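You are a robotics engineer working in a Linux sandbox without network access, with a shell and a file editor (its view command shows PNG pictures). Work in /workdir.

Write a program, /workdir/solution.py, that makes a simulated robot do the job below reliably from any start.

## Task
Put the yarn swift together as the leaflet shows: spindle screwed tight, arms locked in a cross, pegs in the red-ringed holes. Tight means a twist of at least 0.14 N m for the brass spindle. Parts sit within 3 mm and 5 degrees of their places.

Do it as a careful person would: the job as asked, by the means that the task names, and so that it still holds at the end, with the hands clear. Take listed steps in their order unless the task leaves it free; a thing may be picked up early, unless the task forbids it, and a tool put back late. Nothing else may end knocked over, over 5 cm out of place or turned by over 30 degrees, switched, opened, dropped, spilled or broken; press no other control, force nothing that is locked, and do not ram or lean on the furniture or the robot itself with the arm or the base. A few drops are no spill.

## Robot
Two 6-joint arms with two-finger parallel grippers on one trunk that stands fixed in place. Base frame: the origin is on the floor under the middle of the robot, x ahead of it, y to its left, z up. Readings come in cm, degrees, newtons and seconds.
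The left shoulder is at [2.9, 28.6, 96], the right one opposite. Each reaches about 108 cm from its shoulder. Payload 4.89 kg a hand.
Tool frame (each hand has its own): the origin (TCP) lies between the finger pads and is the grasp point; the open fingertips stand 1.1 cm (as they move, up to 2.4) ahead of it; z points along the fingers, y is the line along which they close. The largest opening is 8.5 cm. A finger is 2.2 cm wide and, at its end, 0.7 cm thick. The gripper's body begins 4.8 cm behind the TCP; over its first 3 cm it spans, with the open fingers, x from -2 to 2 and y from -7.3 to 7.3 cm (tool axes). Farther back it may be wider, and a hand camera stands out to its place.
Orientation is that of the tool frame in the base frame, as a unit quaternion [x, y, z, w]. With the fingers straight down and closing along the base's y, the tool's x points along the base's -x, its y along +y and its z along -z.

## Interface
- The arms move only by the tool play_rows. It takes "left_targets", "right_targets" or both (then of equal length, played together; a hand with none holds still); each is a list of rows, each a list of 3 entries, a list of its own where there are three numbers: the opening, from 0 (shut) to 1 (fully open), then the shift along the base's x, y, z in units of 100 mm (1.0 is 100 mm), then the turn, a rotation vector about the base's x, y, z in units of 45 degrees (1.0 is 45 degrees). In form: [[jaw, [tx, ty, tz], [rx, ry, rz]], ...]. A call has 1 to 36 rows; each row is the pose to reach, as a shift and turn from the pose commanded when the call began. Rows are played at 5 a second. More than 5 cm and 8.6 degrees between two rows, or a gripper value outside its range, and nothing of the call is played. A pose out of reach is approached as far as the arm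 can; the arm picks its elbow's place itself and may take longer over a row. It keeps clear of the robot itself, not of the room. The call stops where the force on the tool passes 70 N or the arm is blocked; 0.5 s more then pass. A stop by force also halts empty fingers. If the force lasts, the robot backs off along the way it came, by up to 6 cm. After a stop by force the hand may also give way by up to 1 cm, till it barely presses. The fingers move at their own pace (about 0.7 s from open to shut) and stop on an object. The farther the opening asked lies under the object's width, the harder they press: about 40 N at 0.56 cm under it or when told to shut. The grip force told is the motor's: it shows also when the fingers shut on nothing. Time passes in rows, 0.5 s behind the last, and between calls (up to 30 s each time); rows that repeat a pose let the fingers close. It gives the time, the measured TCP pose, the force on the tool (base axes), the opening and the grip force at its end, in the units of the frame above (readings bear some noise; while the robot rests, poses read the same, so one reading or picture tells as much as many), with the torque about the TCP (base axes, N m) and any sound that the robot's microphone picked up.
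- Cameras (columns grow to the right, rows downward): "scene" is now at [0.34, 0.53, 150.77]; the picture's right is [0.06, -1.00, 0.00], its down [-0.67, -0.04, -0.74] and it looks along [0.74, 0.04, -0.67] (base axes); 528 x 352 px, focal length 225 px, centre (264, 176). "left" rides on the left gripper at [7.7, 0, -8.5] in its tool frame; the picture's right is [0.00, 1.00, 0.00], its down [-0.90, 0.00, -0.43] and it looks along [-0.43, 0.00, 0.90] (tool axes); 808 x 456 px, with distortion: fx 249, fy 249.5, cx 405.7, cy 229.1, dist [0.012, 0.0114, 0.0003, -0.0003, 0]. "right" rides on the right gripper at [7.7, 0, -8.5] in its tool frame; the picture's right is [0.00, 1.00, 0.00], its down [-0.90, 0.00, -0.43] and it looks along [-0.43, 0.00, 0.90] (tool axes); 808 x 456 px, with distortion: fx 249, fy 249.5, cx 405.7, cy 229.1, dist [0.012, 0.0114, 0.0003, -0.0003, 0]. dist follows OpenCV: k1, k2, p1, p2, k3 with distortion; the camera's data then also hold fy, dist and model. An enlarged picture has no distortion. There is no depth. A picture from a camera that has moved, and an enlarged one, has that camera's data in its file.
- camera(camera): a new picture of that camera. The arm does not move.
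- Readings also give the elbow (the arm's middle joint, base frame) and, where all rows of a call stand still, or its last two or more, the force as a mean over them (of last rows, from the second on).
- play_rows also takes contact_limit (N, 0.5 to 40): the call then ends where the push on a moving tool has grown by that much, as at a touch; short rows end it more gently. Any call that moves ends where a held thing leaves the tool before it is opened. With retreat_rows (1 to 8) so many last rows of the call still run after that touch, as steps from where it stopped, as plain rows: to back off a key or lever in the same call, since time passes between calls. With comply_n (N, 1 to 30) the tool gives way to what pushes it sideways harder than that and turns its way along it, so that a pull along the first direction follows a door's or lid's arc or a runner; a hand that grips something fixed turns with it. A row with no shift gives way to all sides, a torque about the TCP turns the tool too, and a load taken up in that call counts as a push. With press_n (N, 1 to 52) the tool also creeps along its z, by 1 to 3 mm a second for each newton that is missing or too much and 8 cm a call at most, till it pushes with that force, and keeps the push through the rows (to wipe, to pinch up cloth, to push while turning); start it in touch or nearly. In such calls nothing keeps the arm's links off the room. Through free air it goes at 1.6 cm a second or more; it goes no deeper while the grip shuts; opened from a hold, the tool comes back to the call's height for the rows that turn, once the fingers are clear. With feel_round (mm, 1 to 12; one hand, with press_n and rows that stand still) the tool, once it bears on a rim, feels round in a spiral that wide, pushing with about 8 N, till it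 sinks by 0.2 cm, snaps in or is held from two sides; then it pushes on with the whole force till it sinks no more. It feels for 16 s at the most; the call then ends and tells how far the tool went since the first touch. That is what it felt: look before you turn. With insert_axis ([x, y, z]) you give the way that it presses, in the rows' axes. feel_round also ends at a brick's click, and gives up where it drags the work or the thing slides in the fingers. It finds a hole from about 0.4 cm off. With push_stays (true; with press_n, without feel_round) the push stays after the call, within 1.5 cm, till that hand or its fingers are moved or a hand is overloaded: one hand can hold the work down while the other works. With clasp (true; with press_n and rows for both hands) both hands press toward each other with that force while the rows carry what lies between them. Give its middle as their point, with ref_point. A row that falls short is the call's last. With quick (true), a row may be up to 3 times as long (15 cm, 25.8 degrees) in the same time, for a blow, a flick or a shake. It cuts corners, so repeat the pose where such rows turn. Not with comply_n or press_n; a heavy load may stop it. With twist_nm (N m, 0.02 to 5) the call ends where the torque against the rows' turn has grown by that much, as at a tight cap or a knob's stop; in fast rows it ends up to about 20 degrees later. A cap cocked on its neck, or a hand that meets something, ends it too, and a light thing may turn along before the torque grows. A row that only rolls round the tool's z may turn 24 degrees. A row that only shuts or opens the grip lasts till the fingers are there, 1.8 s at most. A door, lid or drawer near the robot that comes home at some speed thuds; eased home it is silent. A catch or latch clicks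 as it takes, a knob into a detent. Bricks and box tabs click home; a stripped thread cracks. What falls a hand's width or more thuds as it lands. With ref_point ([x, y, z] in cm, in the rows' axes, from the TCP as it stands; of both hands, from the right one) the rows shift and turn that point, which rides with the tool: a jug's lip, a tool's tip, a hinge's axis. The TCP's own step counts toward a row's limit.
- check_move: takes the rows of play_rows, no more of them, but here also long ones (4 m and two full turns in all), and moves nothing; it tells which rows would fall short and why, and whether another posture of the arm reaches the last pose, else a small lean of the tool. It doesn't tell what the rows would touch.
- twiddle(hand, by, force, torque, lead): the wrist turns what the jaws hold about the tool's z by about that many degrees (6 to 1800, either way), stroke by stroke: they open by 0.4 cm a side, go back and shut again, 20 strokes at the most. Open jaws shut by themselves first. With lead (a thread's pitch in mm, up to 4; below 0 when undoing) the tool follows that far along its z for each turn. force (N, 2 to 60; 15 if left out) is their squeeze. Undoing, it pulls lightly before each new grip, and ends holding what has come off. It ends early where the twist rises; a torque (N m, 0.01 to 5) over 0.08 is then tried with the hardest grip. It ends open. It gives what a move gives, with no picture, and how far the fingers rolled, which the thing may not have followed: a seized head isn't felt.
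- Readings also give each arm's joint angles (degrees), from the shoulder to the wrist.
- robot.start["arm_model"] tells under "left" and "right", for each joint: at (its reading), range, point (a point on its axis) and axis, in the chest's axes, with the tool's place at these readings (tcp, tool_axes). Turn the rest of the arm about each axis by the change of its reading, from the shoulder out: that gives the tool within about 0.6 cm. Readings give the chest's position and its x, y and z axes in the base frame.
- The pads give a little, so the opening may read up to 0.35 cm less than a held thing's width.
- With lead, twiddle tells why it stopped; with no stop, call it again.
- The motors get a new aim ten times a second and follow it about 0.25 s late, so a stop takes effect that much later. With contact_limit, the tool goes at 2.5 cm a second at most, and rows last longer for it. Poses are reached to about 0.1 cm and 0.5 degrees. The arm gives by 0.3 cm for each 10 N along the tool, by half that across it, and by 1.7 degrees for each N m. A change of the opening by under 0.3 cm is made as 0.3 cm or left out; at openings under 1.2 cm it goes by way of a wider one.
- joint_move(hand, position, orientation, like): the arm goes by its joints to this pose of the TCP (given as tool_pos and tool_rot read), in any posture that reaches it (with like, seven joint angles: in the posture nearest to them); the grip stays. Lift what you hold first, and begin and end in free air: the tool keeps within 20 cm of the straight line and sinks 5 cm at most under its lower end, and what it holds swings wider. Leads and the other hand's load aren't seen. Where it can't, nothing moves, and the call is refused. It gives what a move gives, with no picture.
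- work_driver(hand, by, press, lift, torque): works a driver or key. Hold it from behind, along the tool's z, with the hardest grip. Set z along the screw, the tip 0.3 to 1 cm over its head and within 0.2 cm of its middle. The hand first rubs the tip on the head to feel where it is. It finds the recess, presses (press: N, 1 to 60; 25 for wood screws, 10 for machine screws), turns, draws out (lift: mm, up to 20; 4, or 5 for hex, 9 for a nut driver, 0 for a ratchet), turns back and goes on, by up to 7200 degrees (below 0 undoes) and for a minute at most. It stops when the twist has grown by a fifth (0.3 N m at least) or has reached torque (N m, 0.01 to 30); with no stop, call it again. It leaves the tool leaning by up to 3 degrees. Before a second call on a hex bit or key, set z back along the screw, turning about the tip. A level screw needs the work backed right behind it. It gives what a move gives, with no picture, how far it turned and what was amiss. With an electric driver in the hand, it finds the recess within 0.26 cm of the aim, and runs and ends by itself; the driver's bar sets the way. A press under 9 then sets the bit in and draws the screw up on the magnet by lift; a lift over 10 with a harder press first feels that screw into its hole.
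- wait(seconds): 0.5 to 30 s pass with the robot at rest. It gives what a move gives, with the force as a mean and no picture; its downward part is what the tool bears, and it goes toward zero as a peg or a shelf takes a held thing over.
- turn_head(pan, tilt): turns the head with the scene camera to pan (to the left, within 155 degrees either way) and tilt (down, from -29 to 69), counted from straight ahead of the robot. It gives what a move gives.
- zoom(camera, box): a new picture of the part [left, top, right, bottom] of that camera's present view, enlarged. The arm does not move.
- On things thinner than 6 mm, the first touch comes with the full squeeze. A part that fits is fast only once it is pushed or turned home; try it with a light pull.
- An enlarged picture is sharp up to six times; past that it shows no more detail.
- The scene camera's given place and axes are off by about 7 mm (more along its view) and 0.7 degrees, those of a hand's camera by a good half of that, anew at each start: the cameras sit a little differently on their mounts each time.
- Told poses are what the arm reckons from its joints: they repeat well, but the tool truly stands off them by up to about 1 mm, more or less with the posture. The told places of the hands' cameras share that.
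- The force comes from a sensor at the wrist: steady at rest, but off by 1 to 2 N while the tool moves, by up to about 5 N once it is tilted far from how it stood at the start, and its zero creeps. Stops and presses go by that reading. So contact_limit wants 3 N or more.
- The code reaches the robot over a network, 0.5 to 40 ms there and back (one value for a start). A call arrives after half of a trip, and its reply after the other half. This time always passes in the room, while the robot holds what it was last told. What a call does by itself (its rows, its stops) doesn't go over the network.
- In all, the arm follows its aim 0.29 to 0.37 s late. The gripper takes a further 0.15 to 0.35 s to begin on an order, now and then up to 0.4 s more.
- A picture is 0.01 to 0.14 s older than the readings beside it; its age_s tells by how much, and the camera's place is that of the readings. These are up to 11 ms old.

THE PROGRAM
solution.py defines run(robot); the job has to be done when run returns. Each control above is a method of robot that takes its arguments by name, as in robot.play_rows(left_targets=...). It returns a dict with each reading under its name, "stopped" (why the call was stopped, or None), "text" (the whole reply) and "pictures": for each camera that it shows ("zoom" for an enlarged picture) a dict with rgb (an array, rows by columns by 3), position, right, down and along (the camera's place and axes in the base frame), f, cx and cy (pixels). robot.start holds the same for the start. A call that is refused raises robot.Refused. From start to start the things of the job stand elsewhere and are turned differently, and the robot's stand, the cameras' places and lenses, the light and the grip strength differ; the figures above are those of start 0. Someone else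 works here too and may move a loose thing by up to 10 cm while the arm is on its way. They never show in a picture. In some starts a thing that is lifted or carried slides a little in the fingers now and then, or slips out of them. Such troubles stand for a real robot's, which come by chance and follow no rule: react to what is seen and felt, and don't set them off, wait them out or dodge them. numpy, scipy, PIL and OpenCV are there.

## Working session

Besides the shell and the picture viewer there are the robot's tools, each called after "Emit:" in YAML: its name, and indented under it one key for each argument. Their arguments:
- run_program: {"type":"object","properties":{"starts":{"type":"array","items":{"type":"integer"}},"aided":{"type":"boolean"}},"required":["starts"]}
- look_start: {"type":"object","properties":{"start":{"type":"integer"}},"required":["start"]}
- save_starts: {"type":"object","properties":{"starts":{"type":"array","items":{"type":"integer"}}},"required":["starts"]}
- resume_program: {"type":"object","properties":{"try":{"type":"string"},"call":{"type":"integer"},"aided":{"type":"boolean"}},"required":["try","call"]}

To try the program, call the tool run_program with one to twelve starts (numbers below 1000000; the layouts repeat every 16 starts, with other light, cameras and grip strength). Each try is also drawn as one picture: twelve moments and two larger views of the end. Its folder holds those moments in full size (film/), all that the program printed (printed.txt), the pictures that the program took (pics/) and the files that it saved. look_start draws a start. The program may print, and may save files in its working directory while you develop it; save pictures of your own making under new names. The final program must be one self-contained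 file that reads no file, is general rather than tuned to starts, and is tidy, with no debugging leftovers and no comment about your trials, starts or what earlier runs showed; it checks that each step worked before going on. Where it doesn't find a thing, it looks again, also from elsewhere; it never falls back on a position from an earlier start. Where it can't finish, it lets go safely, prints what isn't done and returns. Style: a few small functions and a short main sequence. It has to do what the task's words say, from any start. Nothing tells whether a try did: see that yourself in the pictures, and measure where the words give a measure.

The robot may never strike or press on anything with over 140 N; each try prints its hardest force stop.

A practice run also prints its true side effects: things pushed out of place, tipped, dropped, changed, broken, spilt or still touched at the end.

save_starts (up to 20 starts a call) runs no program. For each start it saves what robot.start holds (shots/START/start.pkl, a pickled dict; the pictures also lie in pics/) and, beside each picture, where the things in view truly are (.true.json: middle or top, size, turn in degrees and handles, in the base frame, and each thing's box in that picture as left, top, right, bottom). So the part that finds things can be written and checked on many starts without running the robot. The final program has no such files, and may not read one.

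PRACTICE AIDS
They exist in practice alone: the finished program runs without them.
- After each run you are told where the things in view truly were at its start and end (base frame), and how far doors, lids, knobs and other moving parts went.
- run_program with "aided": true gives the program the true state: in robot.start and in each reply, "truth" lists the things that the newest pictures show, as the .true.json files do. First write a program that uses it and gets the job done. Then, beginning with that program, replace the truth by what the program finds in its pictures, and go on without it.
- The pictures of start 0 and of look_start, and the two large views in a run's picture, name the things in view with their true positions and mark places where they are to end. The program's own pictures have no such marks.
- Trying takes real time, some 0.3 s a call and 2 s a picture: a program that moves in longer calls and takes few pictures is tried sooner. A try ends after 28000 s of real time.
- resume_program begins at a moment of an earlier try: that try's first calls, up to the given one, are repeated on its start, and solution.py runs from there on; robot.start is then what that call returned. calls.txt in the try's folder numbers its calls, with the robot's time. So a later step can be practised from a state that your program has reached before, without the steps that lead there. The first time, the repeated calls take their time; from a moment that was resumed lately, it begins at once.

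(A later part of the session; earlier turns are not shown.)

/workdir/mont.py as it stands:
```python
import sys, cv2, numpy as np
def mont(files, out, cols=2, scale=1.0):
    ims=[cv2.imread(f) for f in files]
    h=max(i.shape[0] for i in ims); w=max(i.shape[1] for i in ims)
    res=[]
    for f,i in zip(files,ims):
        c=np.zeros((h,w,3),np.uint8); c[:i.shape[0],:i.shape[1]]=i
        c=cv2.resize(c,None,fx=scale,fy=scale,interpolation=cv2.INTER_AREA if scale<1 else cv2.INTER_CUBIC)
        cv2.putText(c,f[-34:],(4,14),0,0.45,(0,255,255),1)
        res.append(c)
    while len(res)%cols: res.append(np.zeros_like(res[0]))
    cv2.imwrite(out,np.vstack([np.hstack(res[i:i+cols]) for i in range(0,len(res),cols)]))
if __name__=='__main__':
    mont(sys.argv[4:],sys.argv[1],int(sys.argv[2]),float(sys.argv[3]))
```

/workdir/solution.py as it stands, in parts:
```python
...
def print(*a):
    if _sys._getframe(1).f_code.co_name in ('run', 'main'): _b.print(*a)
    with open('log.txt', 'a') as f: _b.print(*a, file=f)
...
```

```bash
cd /workdir && awk '/== .* set_peg/{n++} n==4' runs/023_start27/log.txt | cut -c1-250 | head -30; grep -n 'take RING\|genexpr> RING' runs/023_start18/log.txt | cut -c1-200; grep 'aim_at_ring\|spot_on RED_RING' runs/023_start20/log.txt | cut -c1-200
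```

```text
== t906.5 cpu 121 set_peg []
  #84 t913.6 <genexpr> PEG score 0.75 at [81.47 43.04 76.83] moved [-0.01 -0.04  0.  ] turned [-0.17 -0.08  3.67] pics [108, 109]
  t913.6 plan (0.2s): peg left tool [81.46 43.04 84.83] z [ 0.  0. -1.] posture [ 16.13   7.35 109.02] held [-0.  0.  8.] clear 5.6 goal [73.95  7.95 82.26] yaw 165 posture [ 14.31  -1.56 114.46]
  #85 t919.2 take PEG score 0.69 at [81.46 43.03 76.84] moved [-0.   -0.01  0.01] turned [0. 0. 0.] pics [110]
  t925.6 touch (0.0s): left short 0.03 at [81.47 43.03 84.81] miss [ 0.01  0.   -0.03]
  t927.6 grip (0.0s): left peg width 1.65
  #86 t929.1 hold LYING_PEG score 0.61 at [81.46 43.03 79.33] moved [-0.02  0.02 -0.06] turned [-0.35 -0.22 -0.  ] pics [111]
  #87 t929.1 hold LYING_PEG score 0.55 at [80.85 43.   80.36] moved [ 0.59  0.02 -1.09] turned [-0.33  9.77  0.03] pics [111]
  #88 t937.0 spot_on RED_RING score 0.78 at [73.93  8.03 82.36] moved [-0.01  0.08  0.04] turned [0. 0. 0.] pics [112]
  #89 t942.9 aim_at_ring RED_RING score 0.75 at [73.99  7.97 82.28] moved [-0.07 -0.09 -0.  ] turned [ 0. -0. -0.] pics [113]
  #90 t942.9 hold LYING_PEG score 0.50 at [75.07 12.32 84.84] moved [-0.   -0.   -0.01] turned [ 0.09 -0.05  0.  ] pics [114, 113]
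  #91 t942.9 hold LYING_PEG score 0.40 at [74.84 12.38 85.71] moved [ 0.24 -0.   -0.87] turned [ 0.07  5.   -0.  ] pics [114, 113]
  t950.2 touch (0.0s): left short 0.13 at [73.99  8.06 90.32] miss [0.04 0.01 0.12]
  t950.2 lower (0.0s): left True rest 0.12
  #92 t950.2 hold LYING_PEG score 0.44 at [73.73  8.12 82.21] moved [0.3  0.02 0.17] turned [ 0.03  2.72 -0.  ] pics [115]
  #93 t950.2 hold LYING_PEG score 0.44 at [73.42  8.22 83.56] moved [ 0.63  0.03 -1.18] turned [-0.22 12.06  0.02] pics [115]
  #94 t950.2 spot_on RED_RIM score 0.04 at [73.92  8.02 82.45] moved [-0.01 -0.01  0.09] turned [0. 0. 0.] pics [116]
Looking again, since the red ring is not where it was
== t950.2 cpu 125 tidy_up []
  #95 t958.0 hold LYING_PEG score 0.45 at [73.68  8.13 82.29] moved [0.35 0.02 0.09] turned [-0.02  2.34  0.  ] pics [117]
  #96 t958.0 hold LYING_PEG score 0.46 at [73.36  8.24 83.72] moved [ 0.69  0.03 -1.34] turned [-0.18 12.31  0.02] pics [117]
  t968.2 left STOP at [81.51 43.11 87.55] w 1.65 F [0.5, 0.0, 1.0] T [-0.04, 0.05, 0.02]: stopped in row 6 (left hand): the force on the tool changed by as much as was asked; the commanded pose now lies on the row's line, as far along as th
  t968.2 touch (0.0s): left short 4.35 at [81.51 43.11 87.55] miss [-0.01 -0.01  4.35]
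  t969.9 left STOP at [81.5  43.11 87.55] w 1.65 F [0.2, 0.2, 0.9] T [-0.07, 0.0, 0.02]: stopped in row 6 (left hand): the force on the tool changed by as much as was asked; the commanded pose now lies on the row's line, as far along as th
  t971.6 left STOP at [81.49 43.11 87.55] w 1.65 F [0.5, 0.4, 0.6] T [-0.08, 0.02, 0.01]: stopped in row 6 (left hand): the force on the tool changed by as much as was asked; the commanded pose now lies on the row's line, as far along as th
  t973.3 left STOP at [81.48 43.11 87.55] w 1.65 F [0.1, 0.1, 1.1] T [-0.06, 0.0, 0.01]: stopped in row 6 (left hand): the force on the tool changed by as much as was asked; the commanded pose now lies on the row's line, as far along as th
  t973.3 lower (0.1s): left False rest 4.35
== t982.7 cpu 125 prepare []
  #97 t1008.0 follow_foot PALE score 0.48 at [86.52  8.01 81.36] moved [ 0.08  0.04 -0.  ] turned [0.   0.   9.54] pics [118, 119, 120, 121, 122, 123]
  #98 t1025.2 <genexpr> PEG score 0.73 at [84.42 20.35 82.26] moved [ 0.07  0.05 -0.01] turned [ 0.02 -0.22 -3.96] pics [124, 125]
55:  #20 t592.4 <genexpr> RING score 0.39 at [ 77.51 -22.93  76.61] moved [-0.11 -0.17  0.21] turned [-8.86  2.45 -0.51] pics [59, 60]
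57:  #21 t599.2 take RING score 0.13 at [ 77.47 -23.1   76.61] moved [-0.03 -0.17 -0.  ] turned [0. 0. 0.] pics [61]
63:  #22 t667.4 <genexpr> RING score 0.78 at [ 84.91 -20.79  75.53] moved [-0.05 -0.13  0.17] turned [-2.09  5.42 -0.  ] pics [68, 69]
65:  #23 t671.6 take RING score 0.72 at [ 84.9  -20.77  75.52] moved [-0.01  0.03 -0.01] turned [0. 0. 0.] pics [70]
77:  #31 t710.0 <genexpr> RING score 0.48 at [81.5   7.94 80.18] moved [-0.02  0.03  0.06] turned [ 0.08 -0.04  0.31] pics [75, 76]
  #48 t664.9 spot_on RED_RING score 0.80 at [93.22 12.51 82.16] moved [-0.03  0.04 -0.02] turned [0. 0. 0.] pics [69]
  #49 t670.4 aim_at_ring RED_RING score 0.17 at [93.4  12.56 82.61] moved [-0.11  0.47  0.  ] turned [ 0. -0.  0.] pics [70]
  #60 t729.2 spot_on RED_RING score 0.79 at [85.9  -3.52 82.2 ] moved [0.01 0.09 0.03] turned [0. 0. 0.] pics [80]
  #61 t734.3 aim_at_ring RED_RING score 0.14 at [86.15 -3.66 82.32] moved [-0.27  0.13 -0.  ] turned [ 0. -0. -0.] pics [81]
  #72 t790.8 spot_on RED_RING score 0.78 at [76.98 19.83 82.26] moved [-0.2   0.01  0.08] turned [0. 0. 0.] pics [91]
  #73 t796.7 aim_at_ring RED_RING score 0.16 at [77.08 19.94 82.65] moved [-0.05  0.42  0.  ] turned [ 0.  0. -0.] pics [92]
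  #84 t853.7 spot_on RED_RING score 0.80 at [69.84  3.67 82.2 ] moved [ 0.02 -0.07  0.02] turned [0. 0. 0.] pics [102]
  #85 t859.6 aim_at_ring RED_RING score 0.16 at [69.76  3.72 82.22] moved [0.09 0.03 0.  ] turned [ 0. -0. -0.] pics [103]
```

```bash
cd /workdir && python3 mont.py o.png 3 0.6 runs/023_start25/fit082.jpg runs/023_start25/fit083.jpg runs/023_start27/fit094.jpg runs/023_start27/fit092.jpg runs/023_start20/fit049.jpg runs/023_start20/fit061.jpg runs/023_start18/fit020.jpg runs/023_start18/fit021.jpg runs/023_start18/fit022.jpg; grep -n -B8 -A3 '197\.' runs/023_start25/calls.txt | cut -c1-260 | head -20
```

```text
66-66 180.3 s play_rows
67-67 183.8 s play_rows
68-68 185.6 s play_rows
69-69 187.1 s play_rows
70-70 187.1 s zoom
71-71 189.9 s play_rows
72-72 195.0 s play_rows
73-73 196.7 s play_rows
74:74 197.9 s play_rows
75-75 200.2 s play_rows
76-76 200.2 s zoom
77-77 202.4 s play_rows
--
445-445 1181.7 s zoom
446-446 1181.9 s zoom
447-447 1184.5 s play_rows
448-448 1185.7 s play_rows
449-449 1189.1 s play_rows
450-450 1189.2 s zoom
451-451 1191.1 s play_rows
```

View /workdir/o.png

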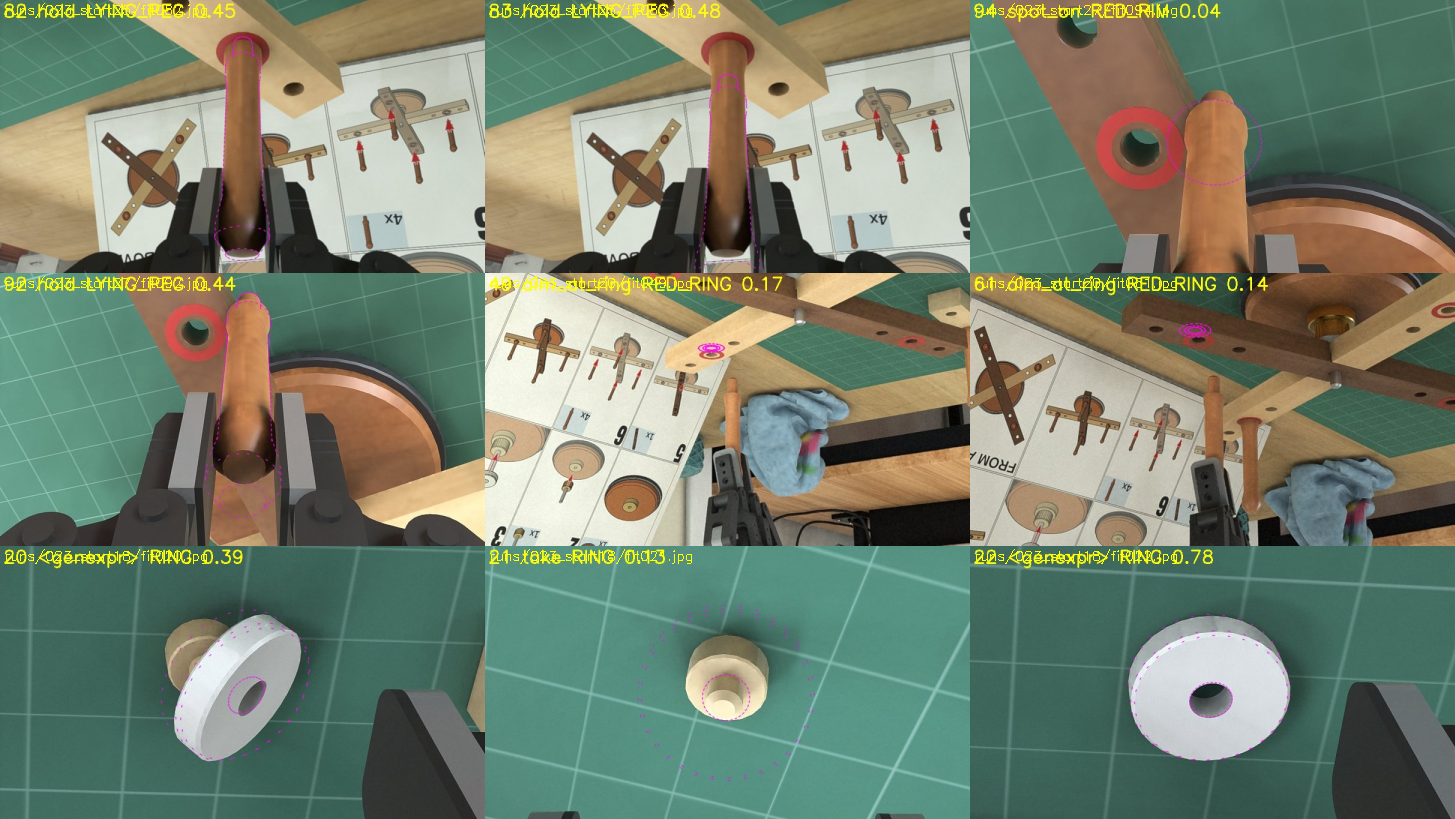

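```bash
cd /workdir && grep -n 'survey\|plan\|touch\|grip' runs/023_start18/log.txt | head -16 | cut -c1-330; grep -n 'survey\|plan\|touch\|grip' runs/023_start28/log.txt | head -12 | cut -c1-300; grep -n 'plan' runs/023_start25/log.txt | head -5 | cut -c1-300; grep calibrate runs/023_start20/log.txt | cut -c1-200; python3 mont.py o.png 3 0.6 runs/023_start18/fit00[1-4].jpg runs/023_start28/fit00[12].jpg
```

```text
4:  t199.7 survey (54.1s): boss [81.59  8.15 78.12] bearing ring[ 77.56 -23.46  76.06] dark arm[ 92.89 -14.42  75.75] pale arm[92.63 30.7  75.96] block[ 77.49 -14.89  75.66] peg[76.44 28.75 76.83] peg[76.45 33.55 76.78] peg[76.44 38.35 76.83] peg[76.42 43.15 76.8 ] spindle[ 79.78 -19.24  76.38]
7:  t219.6 plan (0.0s): none
8:  t219.6 plan (0.2s): spindle right tool [ 79.75 -19.48  77.75] z [-0.06  0.09 -0.99] posture [ 14.57  51.24 102.36] held [-0.02 -0.    1.15] clear 0.0 goal [67.91 -4.75 76.52] yaw -70 posture [ 20.44  90.36 101.87]
10:  t233.5 touch (0.0s): right short 0.07 at [ 79.78 -19.46  77.79] miss [0.03 0.02 0.06]
11:  t235.4 grip (0.0s): right spindle width 2.69
14:Looking again, since the spindle has to be laid down for another grip
19:  t248.6 touch (0.0s): right short 1.51 at [67.93 -4.81 77.75] miss [0.02 0.03 1.51]
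25:  t288.8 survey (36.9s): boss [81.6   8.14 78.12] pale arm[92.69 30.69 75.93] dark arm[ 92.9  -14.43  75.75] block[ 77.53 -14.9   75.67] peg[76.48 28.74 76.8 ] peg[76.48 33.54 76.76] peg[76.47 38.34 76.83] bearing ring[ 77.61 -22.76  76.4 ] peg[76.45 43.15 76.79] spindle[67.96 -4.63 76.33]
28:  t323.9 plan (0.0s): spindle right tool [67.99 -4.6  77.88] z [ 0.01 -0.22 -0.98] posture [ 17.53 -85.5  102.32] held [-0.09 -0.    1.44] clear 6.3 goal [76.6  -3.86 86.12] yaw -90 posture [ 17.41 -79.91 106.62]
30:  t339.4 touch (0.0s): right short 0.04 at [67.92 -4.55 77.9 ] miss [-0.03  0.03  0.01]
31:  t341.3 grip (0.0s): right spindle width 2.72
36:  t365.1 touch (0.0s): left short 0.06 at [76.62 -1.07 88.84] miss [ 0.02  0.03 -0.04]
37:  t367.6 grip (0.0s): left spindle width 0.88
42:  t391.7 touch (0.0s): left short 0.06 at [81.43  8.15 83.43] miss [-0.01 -0.01  0.06]
49:  t429.2 touch (0.0s): left short 0.12 at [81.46  8.02 81.3 ] miss [-0.   -0.1  -0.07]
56:  t592.4 plan (0.1s): bearing ring right tool [ 77.54 -22.56  78.38] z [-0.02 -0.21 -0.98] posture [ 16.58  84.19 102.53] held [0.   0.   1.81] clear 4.3 goal [81.42  8.12 80.12] yaw 105 posture [  3.2   96.79 105.32]
4:  t126.4 survey (36.9s): boss [81.53 13.06 78.17] dark arm[92.73 -9.45 76.04] block[77.48 -9.96 75.79] bearing ring[ 77.52 -18.47  76.33] pale arm[94.63 44.34 76.07] peg[76.52 33.64 76.93] peg[76.56 38.45 76.89] peg[76.55 48.09 76.81] peg[76.57 43.29 76.86] spindle[81.33  3.52 76.53]
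7:  t169.2 plan (0.0s): spindle right tool [81.27  3.53 77.73] z [ 0.03 -0.02 -1.  ] posture [  4.89 146.24 101.73] held [-0.    0.    1.16] clear 0.2 goal [76.53  1.06 86.17] yaw -90 posture [ 17.58 -76.95 102.5 ]
10:  t191.0 touch (0.0s): right short 0.76 at [81.34  3.57 78.48] miss [0.02 0.06 0.76]
14:  t227.8 survey (36.5s): boss [81.53 13.08 78.17] dark arm[92.75 -9.44 76.06] bearing ring[ 77.54 -18.46  76.33] block[77.5  -9.96 75.8 ] pale arm[94.63 44.35 76.08] peg[76.54 33.64 76.93] peg[76.55 38.46 76.91] peg[76.54 48.1  76.85] peg[76.56 43.29 76.88] spindle[81.69  3.29 76.5 ]
17:  t270.7 plan (0.0s): none
18:  t270.7 plan (0.2s): spindle left tool [81.66  3.29 77.58] z [ 0.01 -0.01 -1.  ] posture [  7.83 -74.58 101.68] held [-0.    0.    1.12] clear 0.0 goal [67.85  0.18 76.57] yaw -70 posture [ 17.98  46.28 101.89]
20:  t285.5 touch (0.0s): left short 0.11 at [81.68  3.33 77.68] miss [0.05 0.05 0.08]
21:  t287.3 grip (0.0s): left spindle width 2.68
24:Looking again, since the spindle has to be laid down for another grip
29:  t304.0 touch (0.0s): left short 1.41 at [67.86  0.05 77.67] miss [-0.03  0.05  1.41]
35:  t345.4 survey (35.8s): boss [81.53 13.06 78.17] dark arm[92.75 -9.46 76.02] bearing ring[ 77.53 -18.47  76.3 ] block[77.49 -9.96 75.78] pale arm[94.63 44.37 76.06] peg[76.52 33.67 76.89] peg[76.54 38.48 76.87] peg[76.53 48.09 76.87] peg[76.53 43.3  76.87] spindle[67.76  0.3  76.59]
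38:  t388.0 plan (0.0s): spindle right tool [67.81  0.45 77.92] z [ 0.01 -0.22 -0.98] posture [ 14.68 -81.41 102.44] held [-0.09  0.    1.43] clear 6.0 goal [76.53  1.06 86.17] yaw -90 posture [ 15.72 -75.48 106.25]
7:  t160.1 plan (0.0s): spindle left tool [ 77.28 -23.07  77.93] z [ 0.11 -0.2  -0.97] posture [ 1.16 50.36 99.43] held [0.11 0.   1.51] clear 0.7 goal [81.6   9.96 86.01] yaw 90 posture [ 16.36  93.99 100.69]
27:  t294.2 plan (0.0s): spindle left tool [ 77.38 -23.16  77.9 ] z [ 0.12 -0.2  -0.97] posture [ 1.04 50.76 99.39] held [0.11 0.   1.52] clear 0.5 goal [81.61  9.96 86.01] yaw 90 posture [ 16.36  94.   100.7 ]
47:  t428.4 plan (0.0s): none
48:  t428.4 plan (0.2s): spindle right tool [ 76.86 -23.43  77.64] z [ 0.05  0.   -1.  ] posture [ 20.59 -91.31 101.34] held [ 0.  -0.   1.2] clear 1.2 goal [ 72.94 -13.14  76.41] yaw 70 posture [ 19.77 -57.27 101.81]
68:  t534.6 plan (0.0s): spindle left tool [ 72.91 -13.33  77.7 ] z [ 0.06  0.2  -0.98] posture [  3.58  75.93 101.96] held [-0.06 -0.    1.29] clear 7.8 goal [81.61  9.97 86.01] yaw 90 posture [ 14.21  85.79 106.95]
  t49.3 calibrate (1.9s): left boss [81.42  8.1  77.98] err [-0.09  0.28 -1.16] [-0.54  0.06 -0.05]
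  t96.9 calibrate (1.9s): right boss [81.4   8.06 78.12] err [-0.57 -0.2   0.02] [-0.19 -0.47  0.32]
```

View /workdir/o.png

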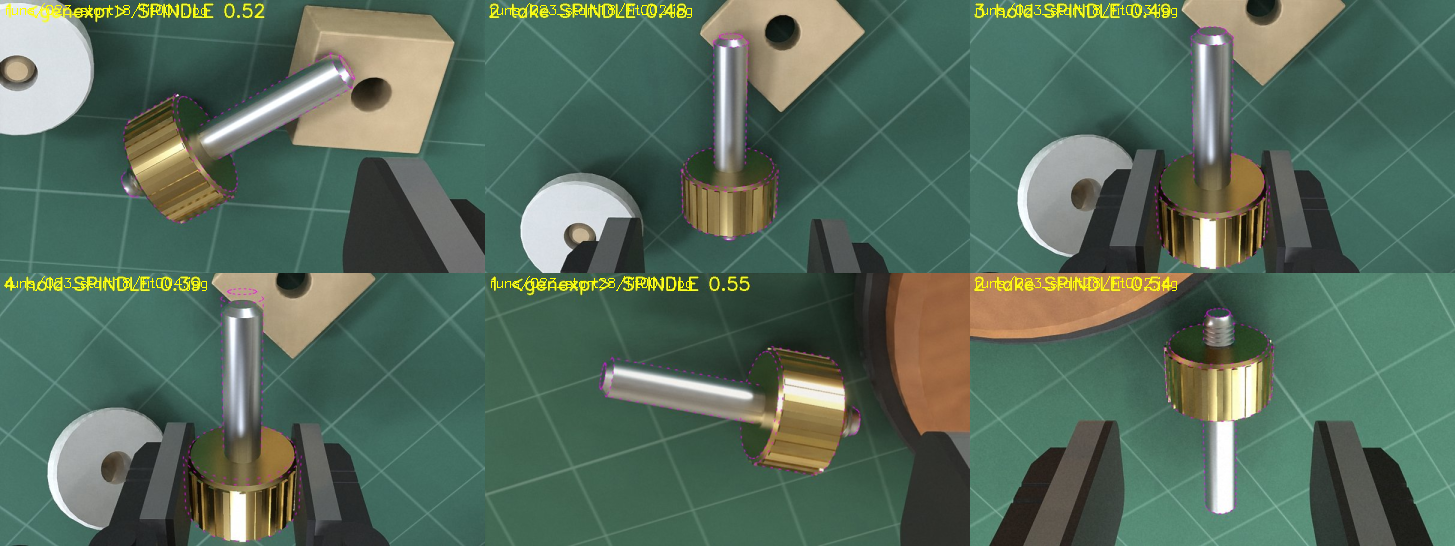

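```bash
cd /workdir && cat exp4.py | head -30; cat > exp5.py <<'E'

np.set_printoptions(precision=2, suppress=True)
def run(robot):
    print(robot.start['text'][:900])
    for k in range(2):
        r = robot.play_rows(left_targets=[[0, [0, 0, -0.03], [0, 0, 0]], [0, [0, 0, -0.06], [0, 0, 0]], [0, [0, 0, -0.06], [0, 0, 0]]])
        print(r['text'][:900])
    print(robot.check_move(left_targets=[[0, [0, 0, -0.06], [0, 0, 0]], [0, [0, 0, -0.2], [0, 0, 0]]])['text'])
E
cp solution.py sol_keep.py; cp exp5.py solution.py; sed -i '1i import numpy as np' solution.py
```

```text
np.set_printoptions(precision=2,suppress=True,linewidth=200)
def run(robot):
    pics={s:robot.camera(camera=s)['pictures'][s] for s in ('left','right')}
    robot.start['pictures']=pics
    robot.start.setdefault('arm_model',{'right':{'point':[[6,-42,0]]}})
    h=Hand(robot,'right'); h.jaw=0
    bottom=82.92
    last={}
    rd=h.read
    def read(r): last['r']=r; return rd(r)
    h.read=read
    def down(): return raised(h.pose,bottom-h.pose[2,3])
    def st(): return f"{h.pose[2,3]-bottom:.2f}{np.array(last['r']['right_force'])}"
    def A():
        o=[]
        for _ in range(4):
            h.touch(down()); o.append(st())
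            if h.pose[2,3]-bottom<.3: break
        return o
    def B():
        o=[]
        for _ in range(2):
            h.touch(down(),9); o.append(st())
            if h.pose[2,3]-bottom<.3: break
        return o
    def C_():
        o=[]
        for _ in range(2):
            h.glide(down(),0.15,contact_limit=7,comply_n=1.5); o.append(st())
```

Emit:
resume_program:
  try: "023_start25"
  call: 73

```text
start 25: the program ran to its end; ended at 199 s after 3 calls; force stops 0; side effects: swift spindle is still touched; swift peg2 is still touched; picture: runs/024_start25/film.png
truly, at the start (base frame, cm): bearing ring middle [82.5, -33.5, 76.3], turned -90.0 degrees; pale swift arm middle [94.7, 29.8, 76.0], turned -112.0 degrees; dark swift arm middle [97.7, -24.5, 76.0], turned -92.0 degrees; yarn peg middle [81.5, 33.0, 80.3], turned -90.0 degrees; yarn peg middle [81.5, 28.2, 80.3], turned -90.0 degrees; yarn peg middle [81.5, 23.4, 80.3], turned -90.0 degrees; yarn peg middle [81.5, 18.6, 80.3], turned -90.0 degrees; brass spindle middle [77.6, -24.7, 76.5], turned -47.0 degrees
truly, at the end (base frame, cm): bearing ring middle [82.5, -33.5, 76.3], turned -90.0 degrees; pale swift arm middle [94.7, 29.8, 76.0], turned -112.0 degrees; dark swift arm middle [97.7, -24.5, 76.0], turned -92.0 degrees; yarn peg middle [81.5, 33.0, 80.3], turned -90.0 degrees; yarn peg middle [81.5, 28.2, 80.3], turned -90.0 degrees; yarn peg middle [81.5, 23.5, 80.4], turned -89.0 degrees; yarn peg middle [81.5, 18.6, 80.3], turned -90.0 degrees; brass spindle middle [81.7, 8.8, 87.0], turned 78.0 degrees; swift foot middle [86.5, -2.0, 76.6], turned -90.0 degrees; yarn swift project board middle [86.5, -2.0, 75.4], turned -90.0 degrees; yarn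 swift leaflet middle [118.9, 2.0, 87.3], turned -99.0 degrees
t: 196.7
left_tool_pos: [81.67, 10.93, 87.62]
left_tool_rot: [0.632, 0.625, -0.32, 0.329]
left_force: [0.4, -2.5, 13.1]
left_ft_torque: [1.6, 0.02, -0.09]
left_gripper_width: 2.75
left_grasp_force: 34.8
left_joint angles: [-1.6, 49.8, 0.0, 73.6, 121.9, 35.4, -92.9]
left_elbow: [38.4, 42.21, 123.49]
right_tool_pos: [48.0, -52.08, 104.0]
right_tool_rot: [0.271, 0.963, 0.001, -0.001]
right_force: [0.7, 0.0, -1.1]
right_ft_torque: [0.02, 0.1, -0.01]
right_gripper_width: 8.53
right_grasp_force: 0.1
right_joint angles: [-31.6, -9.3, 0.0, 113.7, 104.3, 89.9, -0.1]
right_elbow: [0.51, -37.78, 137.89]
left joints allow a turn about the tool's z of: [80.0, -270.0]
chest position: [-0.03, -0.01, 95.98]
chest axes: [[1.0, 0.0, 0.0004], [0.0, 1.0, 0.0002], [-0.0004, -0.0002, 1.0]]
head pan, tilt: [1.7, 37.7]
t: 197.9
left_tool_pos: [81.75, 10.99, 87.33]
left_tool_rot: [0.636, 0.629, -0.31, 0.321]
left_force: [0.8, -3.8, 20.3]
left_ft_torque: [2.48, 0.09, -0.07]
left_gripper_width: 2.75
left_grasp_force: 34.7
left_joint angles: [-1.3, 49.8, 0.0, 73.4, 122.4, 36.9, -92.4]
left_elbow: [38.48, 42.1, 123.39]
right_tool_pos: [47.98, -52.09, 104.01]
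right_tool_rot: [0.271, 0.963, 0.001, -0.001]
right_force: [0.6, 0.3, -0.7]
right_ft_torque: [-0.03, 0.09, -0.01]
right_gripper_width: 8.53
right_grasp_force: 0.1
right_joint angles: [-31.6, -9.3, 0.0, 113.7, 104.3, 89.9, -0.1]
right_elbow: [0.51, -37.78, 137.89]
left joints allow a turn about the tool's z of: [80.0, -270.0]
chest position: [-0.05, -0.02, 95.98]
chest axes: [[1.0, 0.0, 0.0006], [0.0, 1.0, 0.0002], [-0.0006, -0.0002, 1.0]]
head pan, tilt: [1.7, 37.7]
t: 199.1
left_tool_pos: [81.75, 10.99, 87.08]
left_tool_rot: [0.639, 0.633, -0.302, 0.316]
left_force: [0.5, -4.4, 26.3]
left_ft_torque: [3.19, 0.08, -0.03]
left_gripper_width: 2.75
left_grasp_force: 35.0
left_joint angles: [-1.1, 49.7, 0.0, 73.5, 123.1, 38.1, -91.7]
left_elbow: [38.4, 41.89, 123.49]
right_tool_pos: [47.97, -52.09, 104.01]
right_tool_rot: [0.271, 0.963, 0.001, -0.001]
right_force: [0.6, 0.0, -1.1]
right_ft_torque: [0.01, 0.1, 0.0]
right_gripper_width: 8.53
right_grasp_force: 0.1
right_joint angles: [-31.6, -9.3, 0.0, 113.7, 104.3, 89.9, -0.1]
right_elbow: [0.51, -37.78, 137.89]
left joints allow a turn about the tool's z of: [80.0, -270.0]
chest position: [-0.06, -0.02, 96.01]
chest axes: [[1.0, 0.0, 0.0008], [0.0, 1.0, 0.0003], [-0.0008, -0.0003, 1.0]]
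head pan, tilt: [1.7, 37.7]
every row is in reach
```

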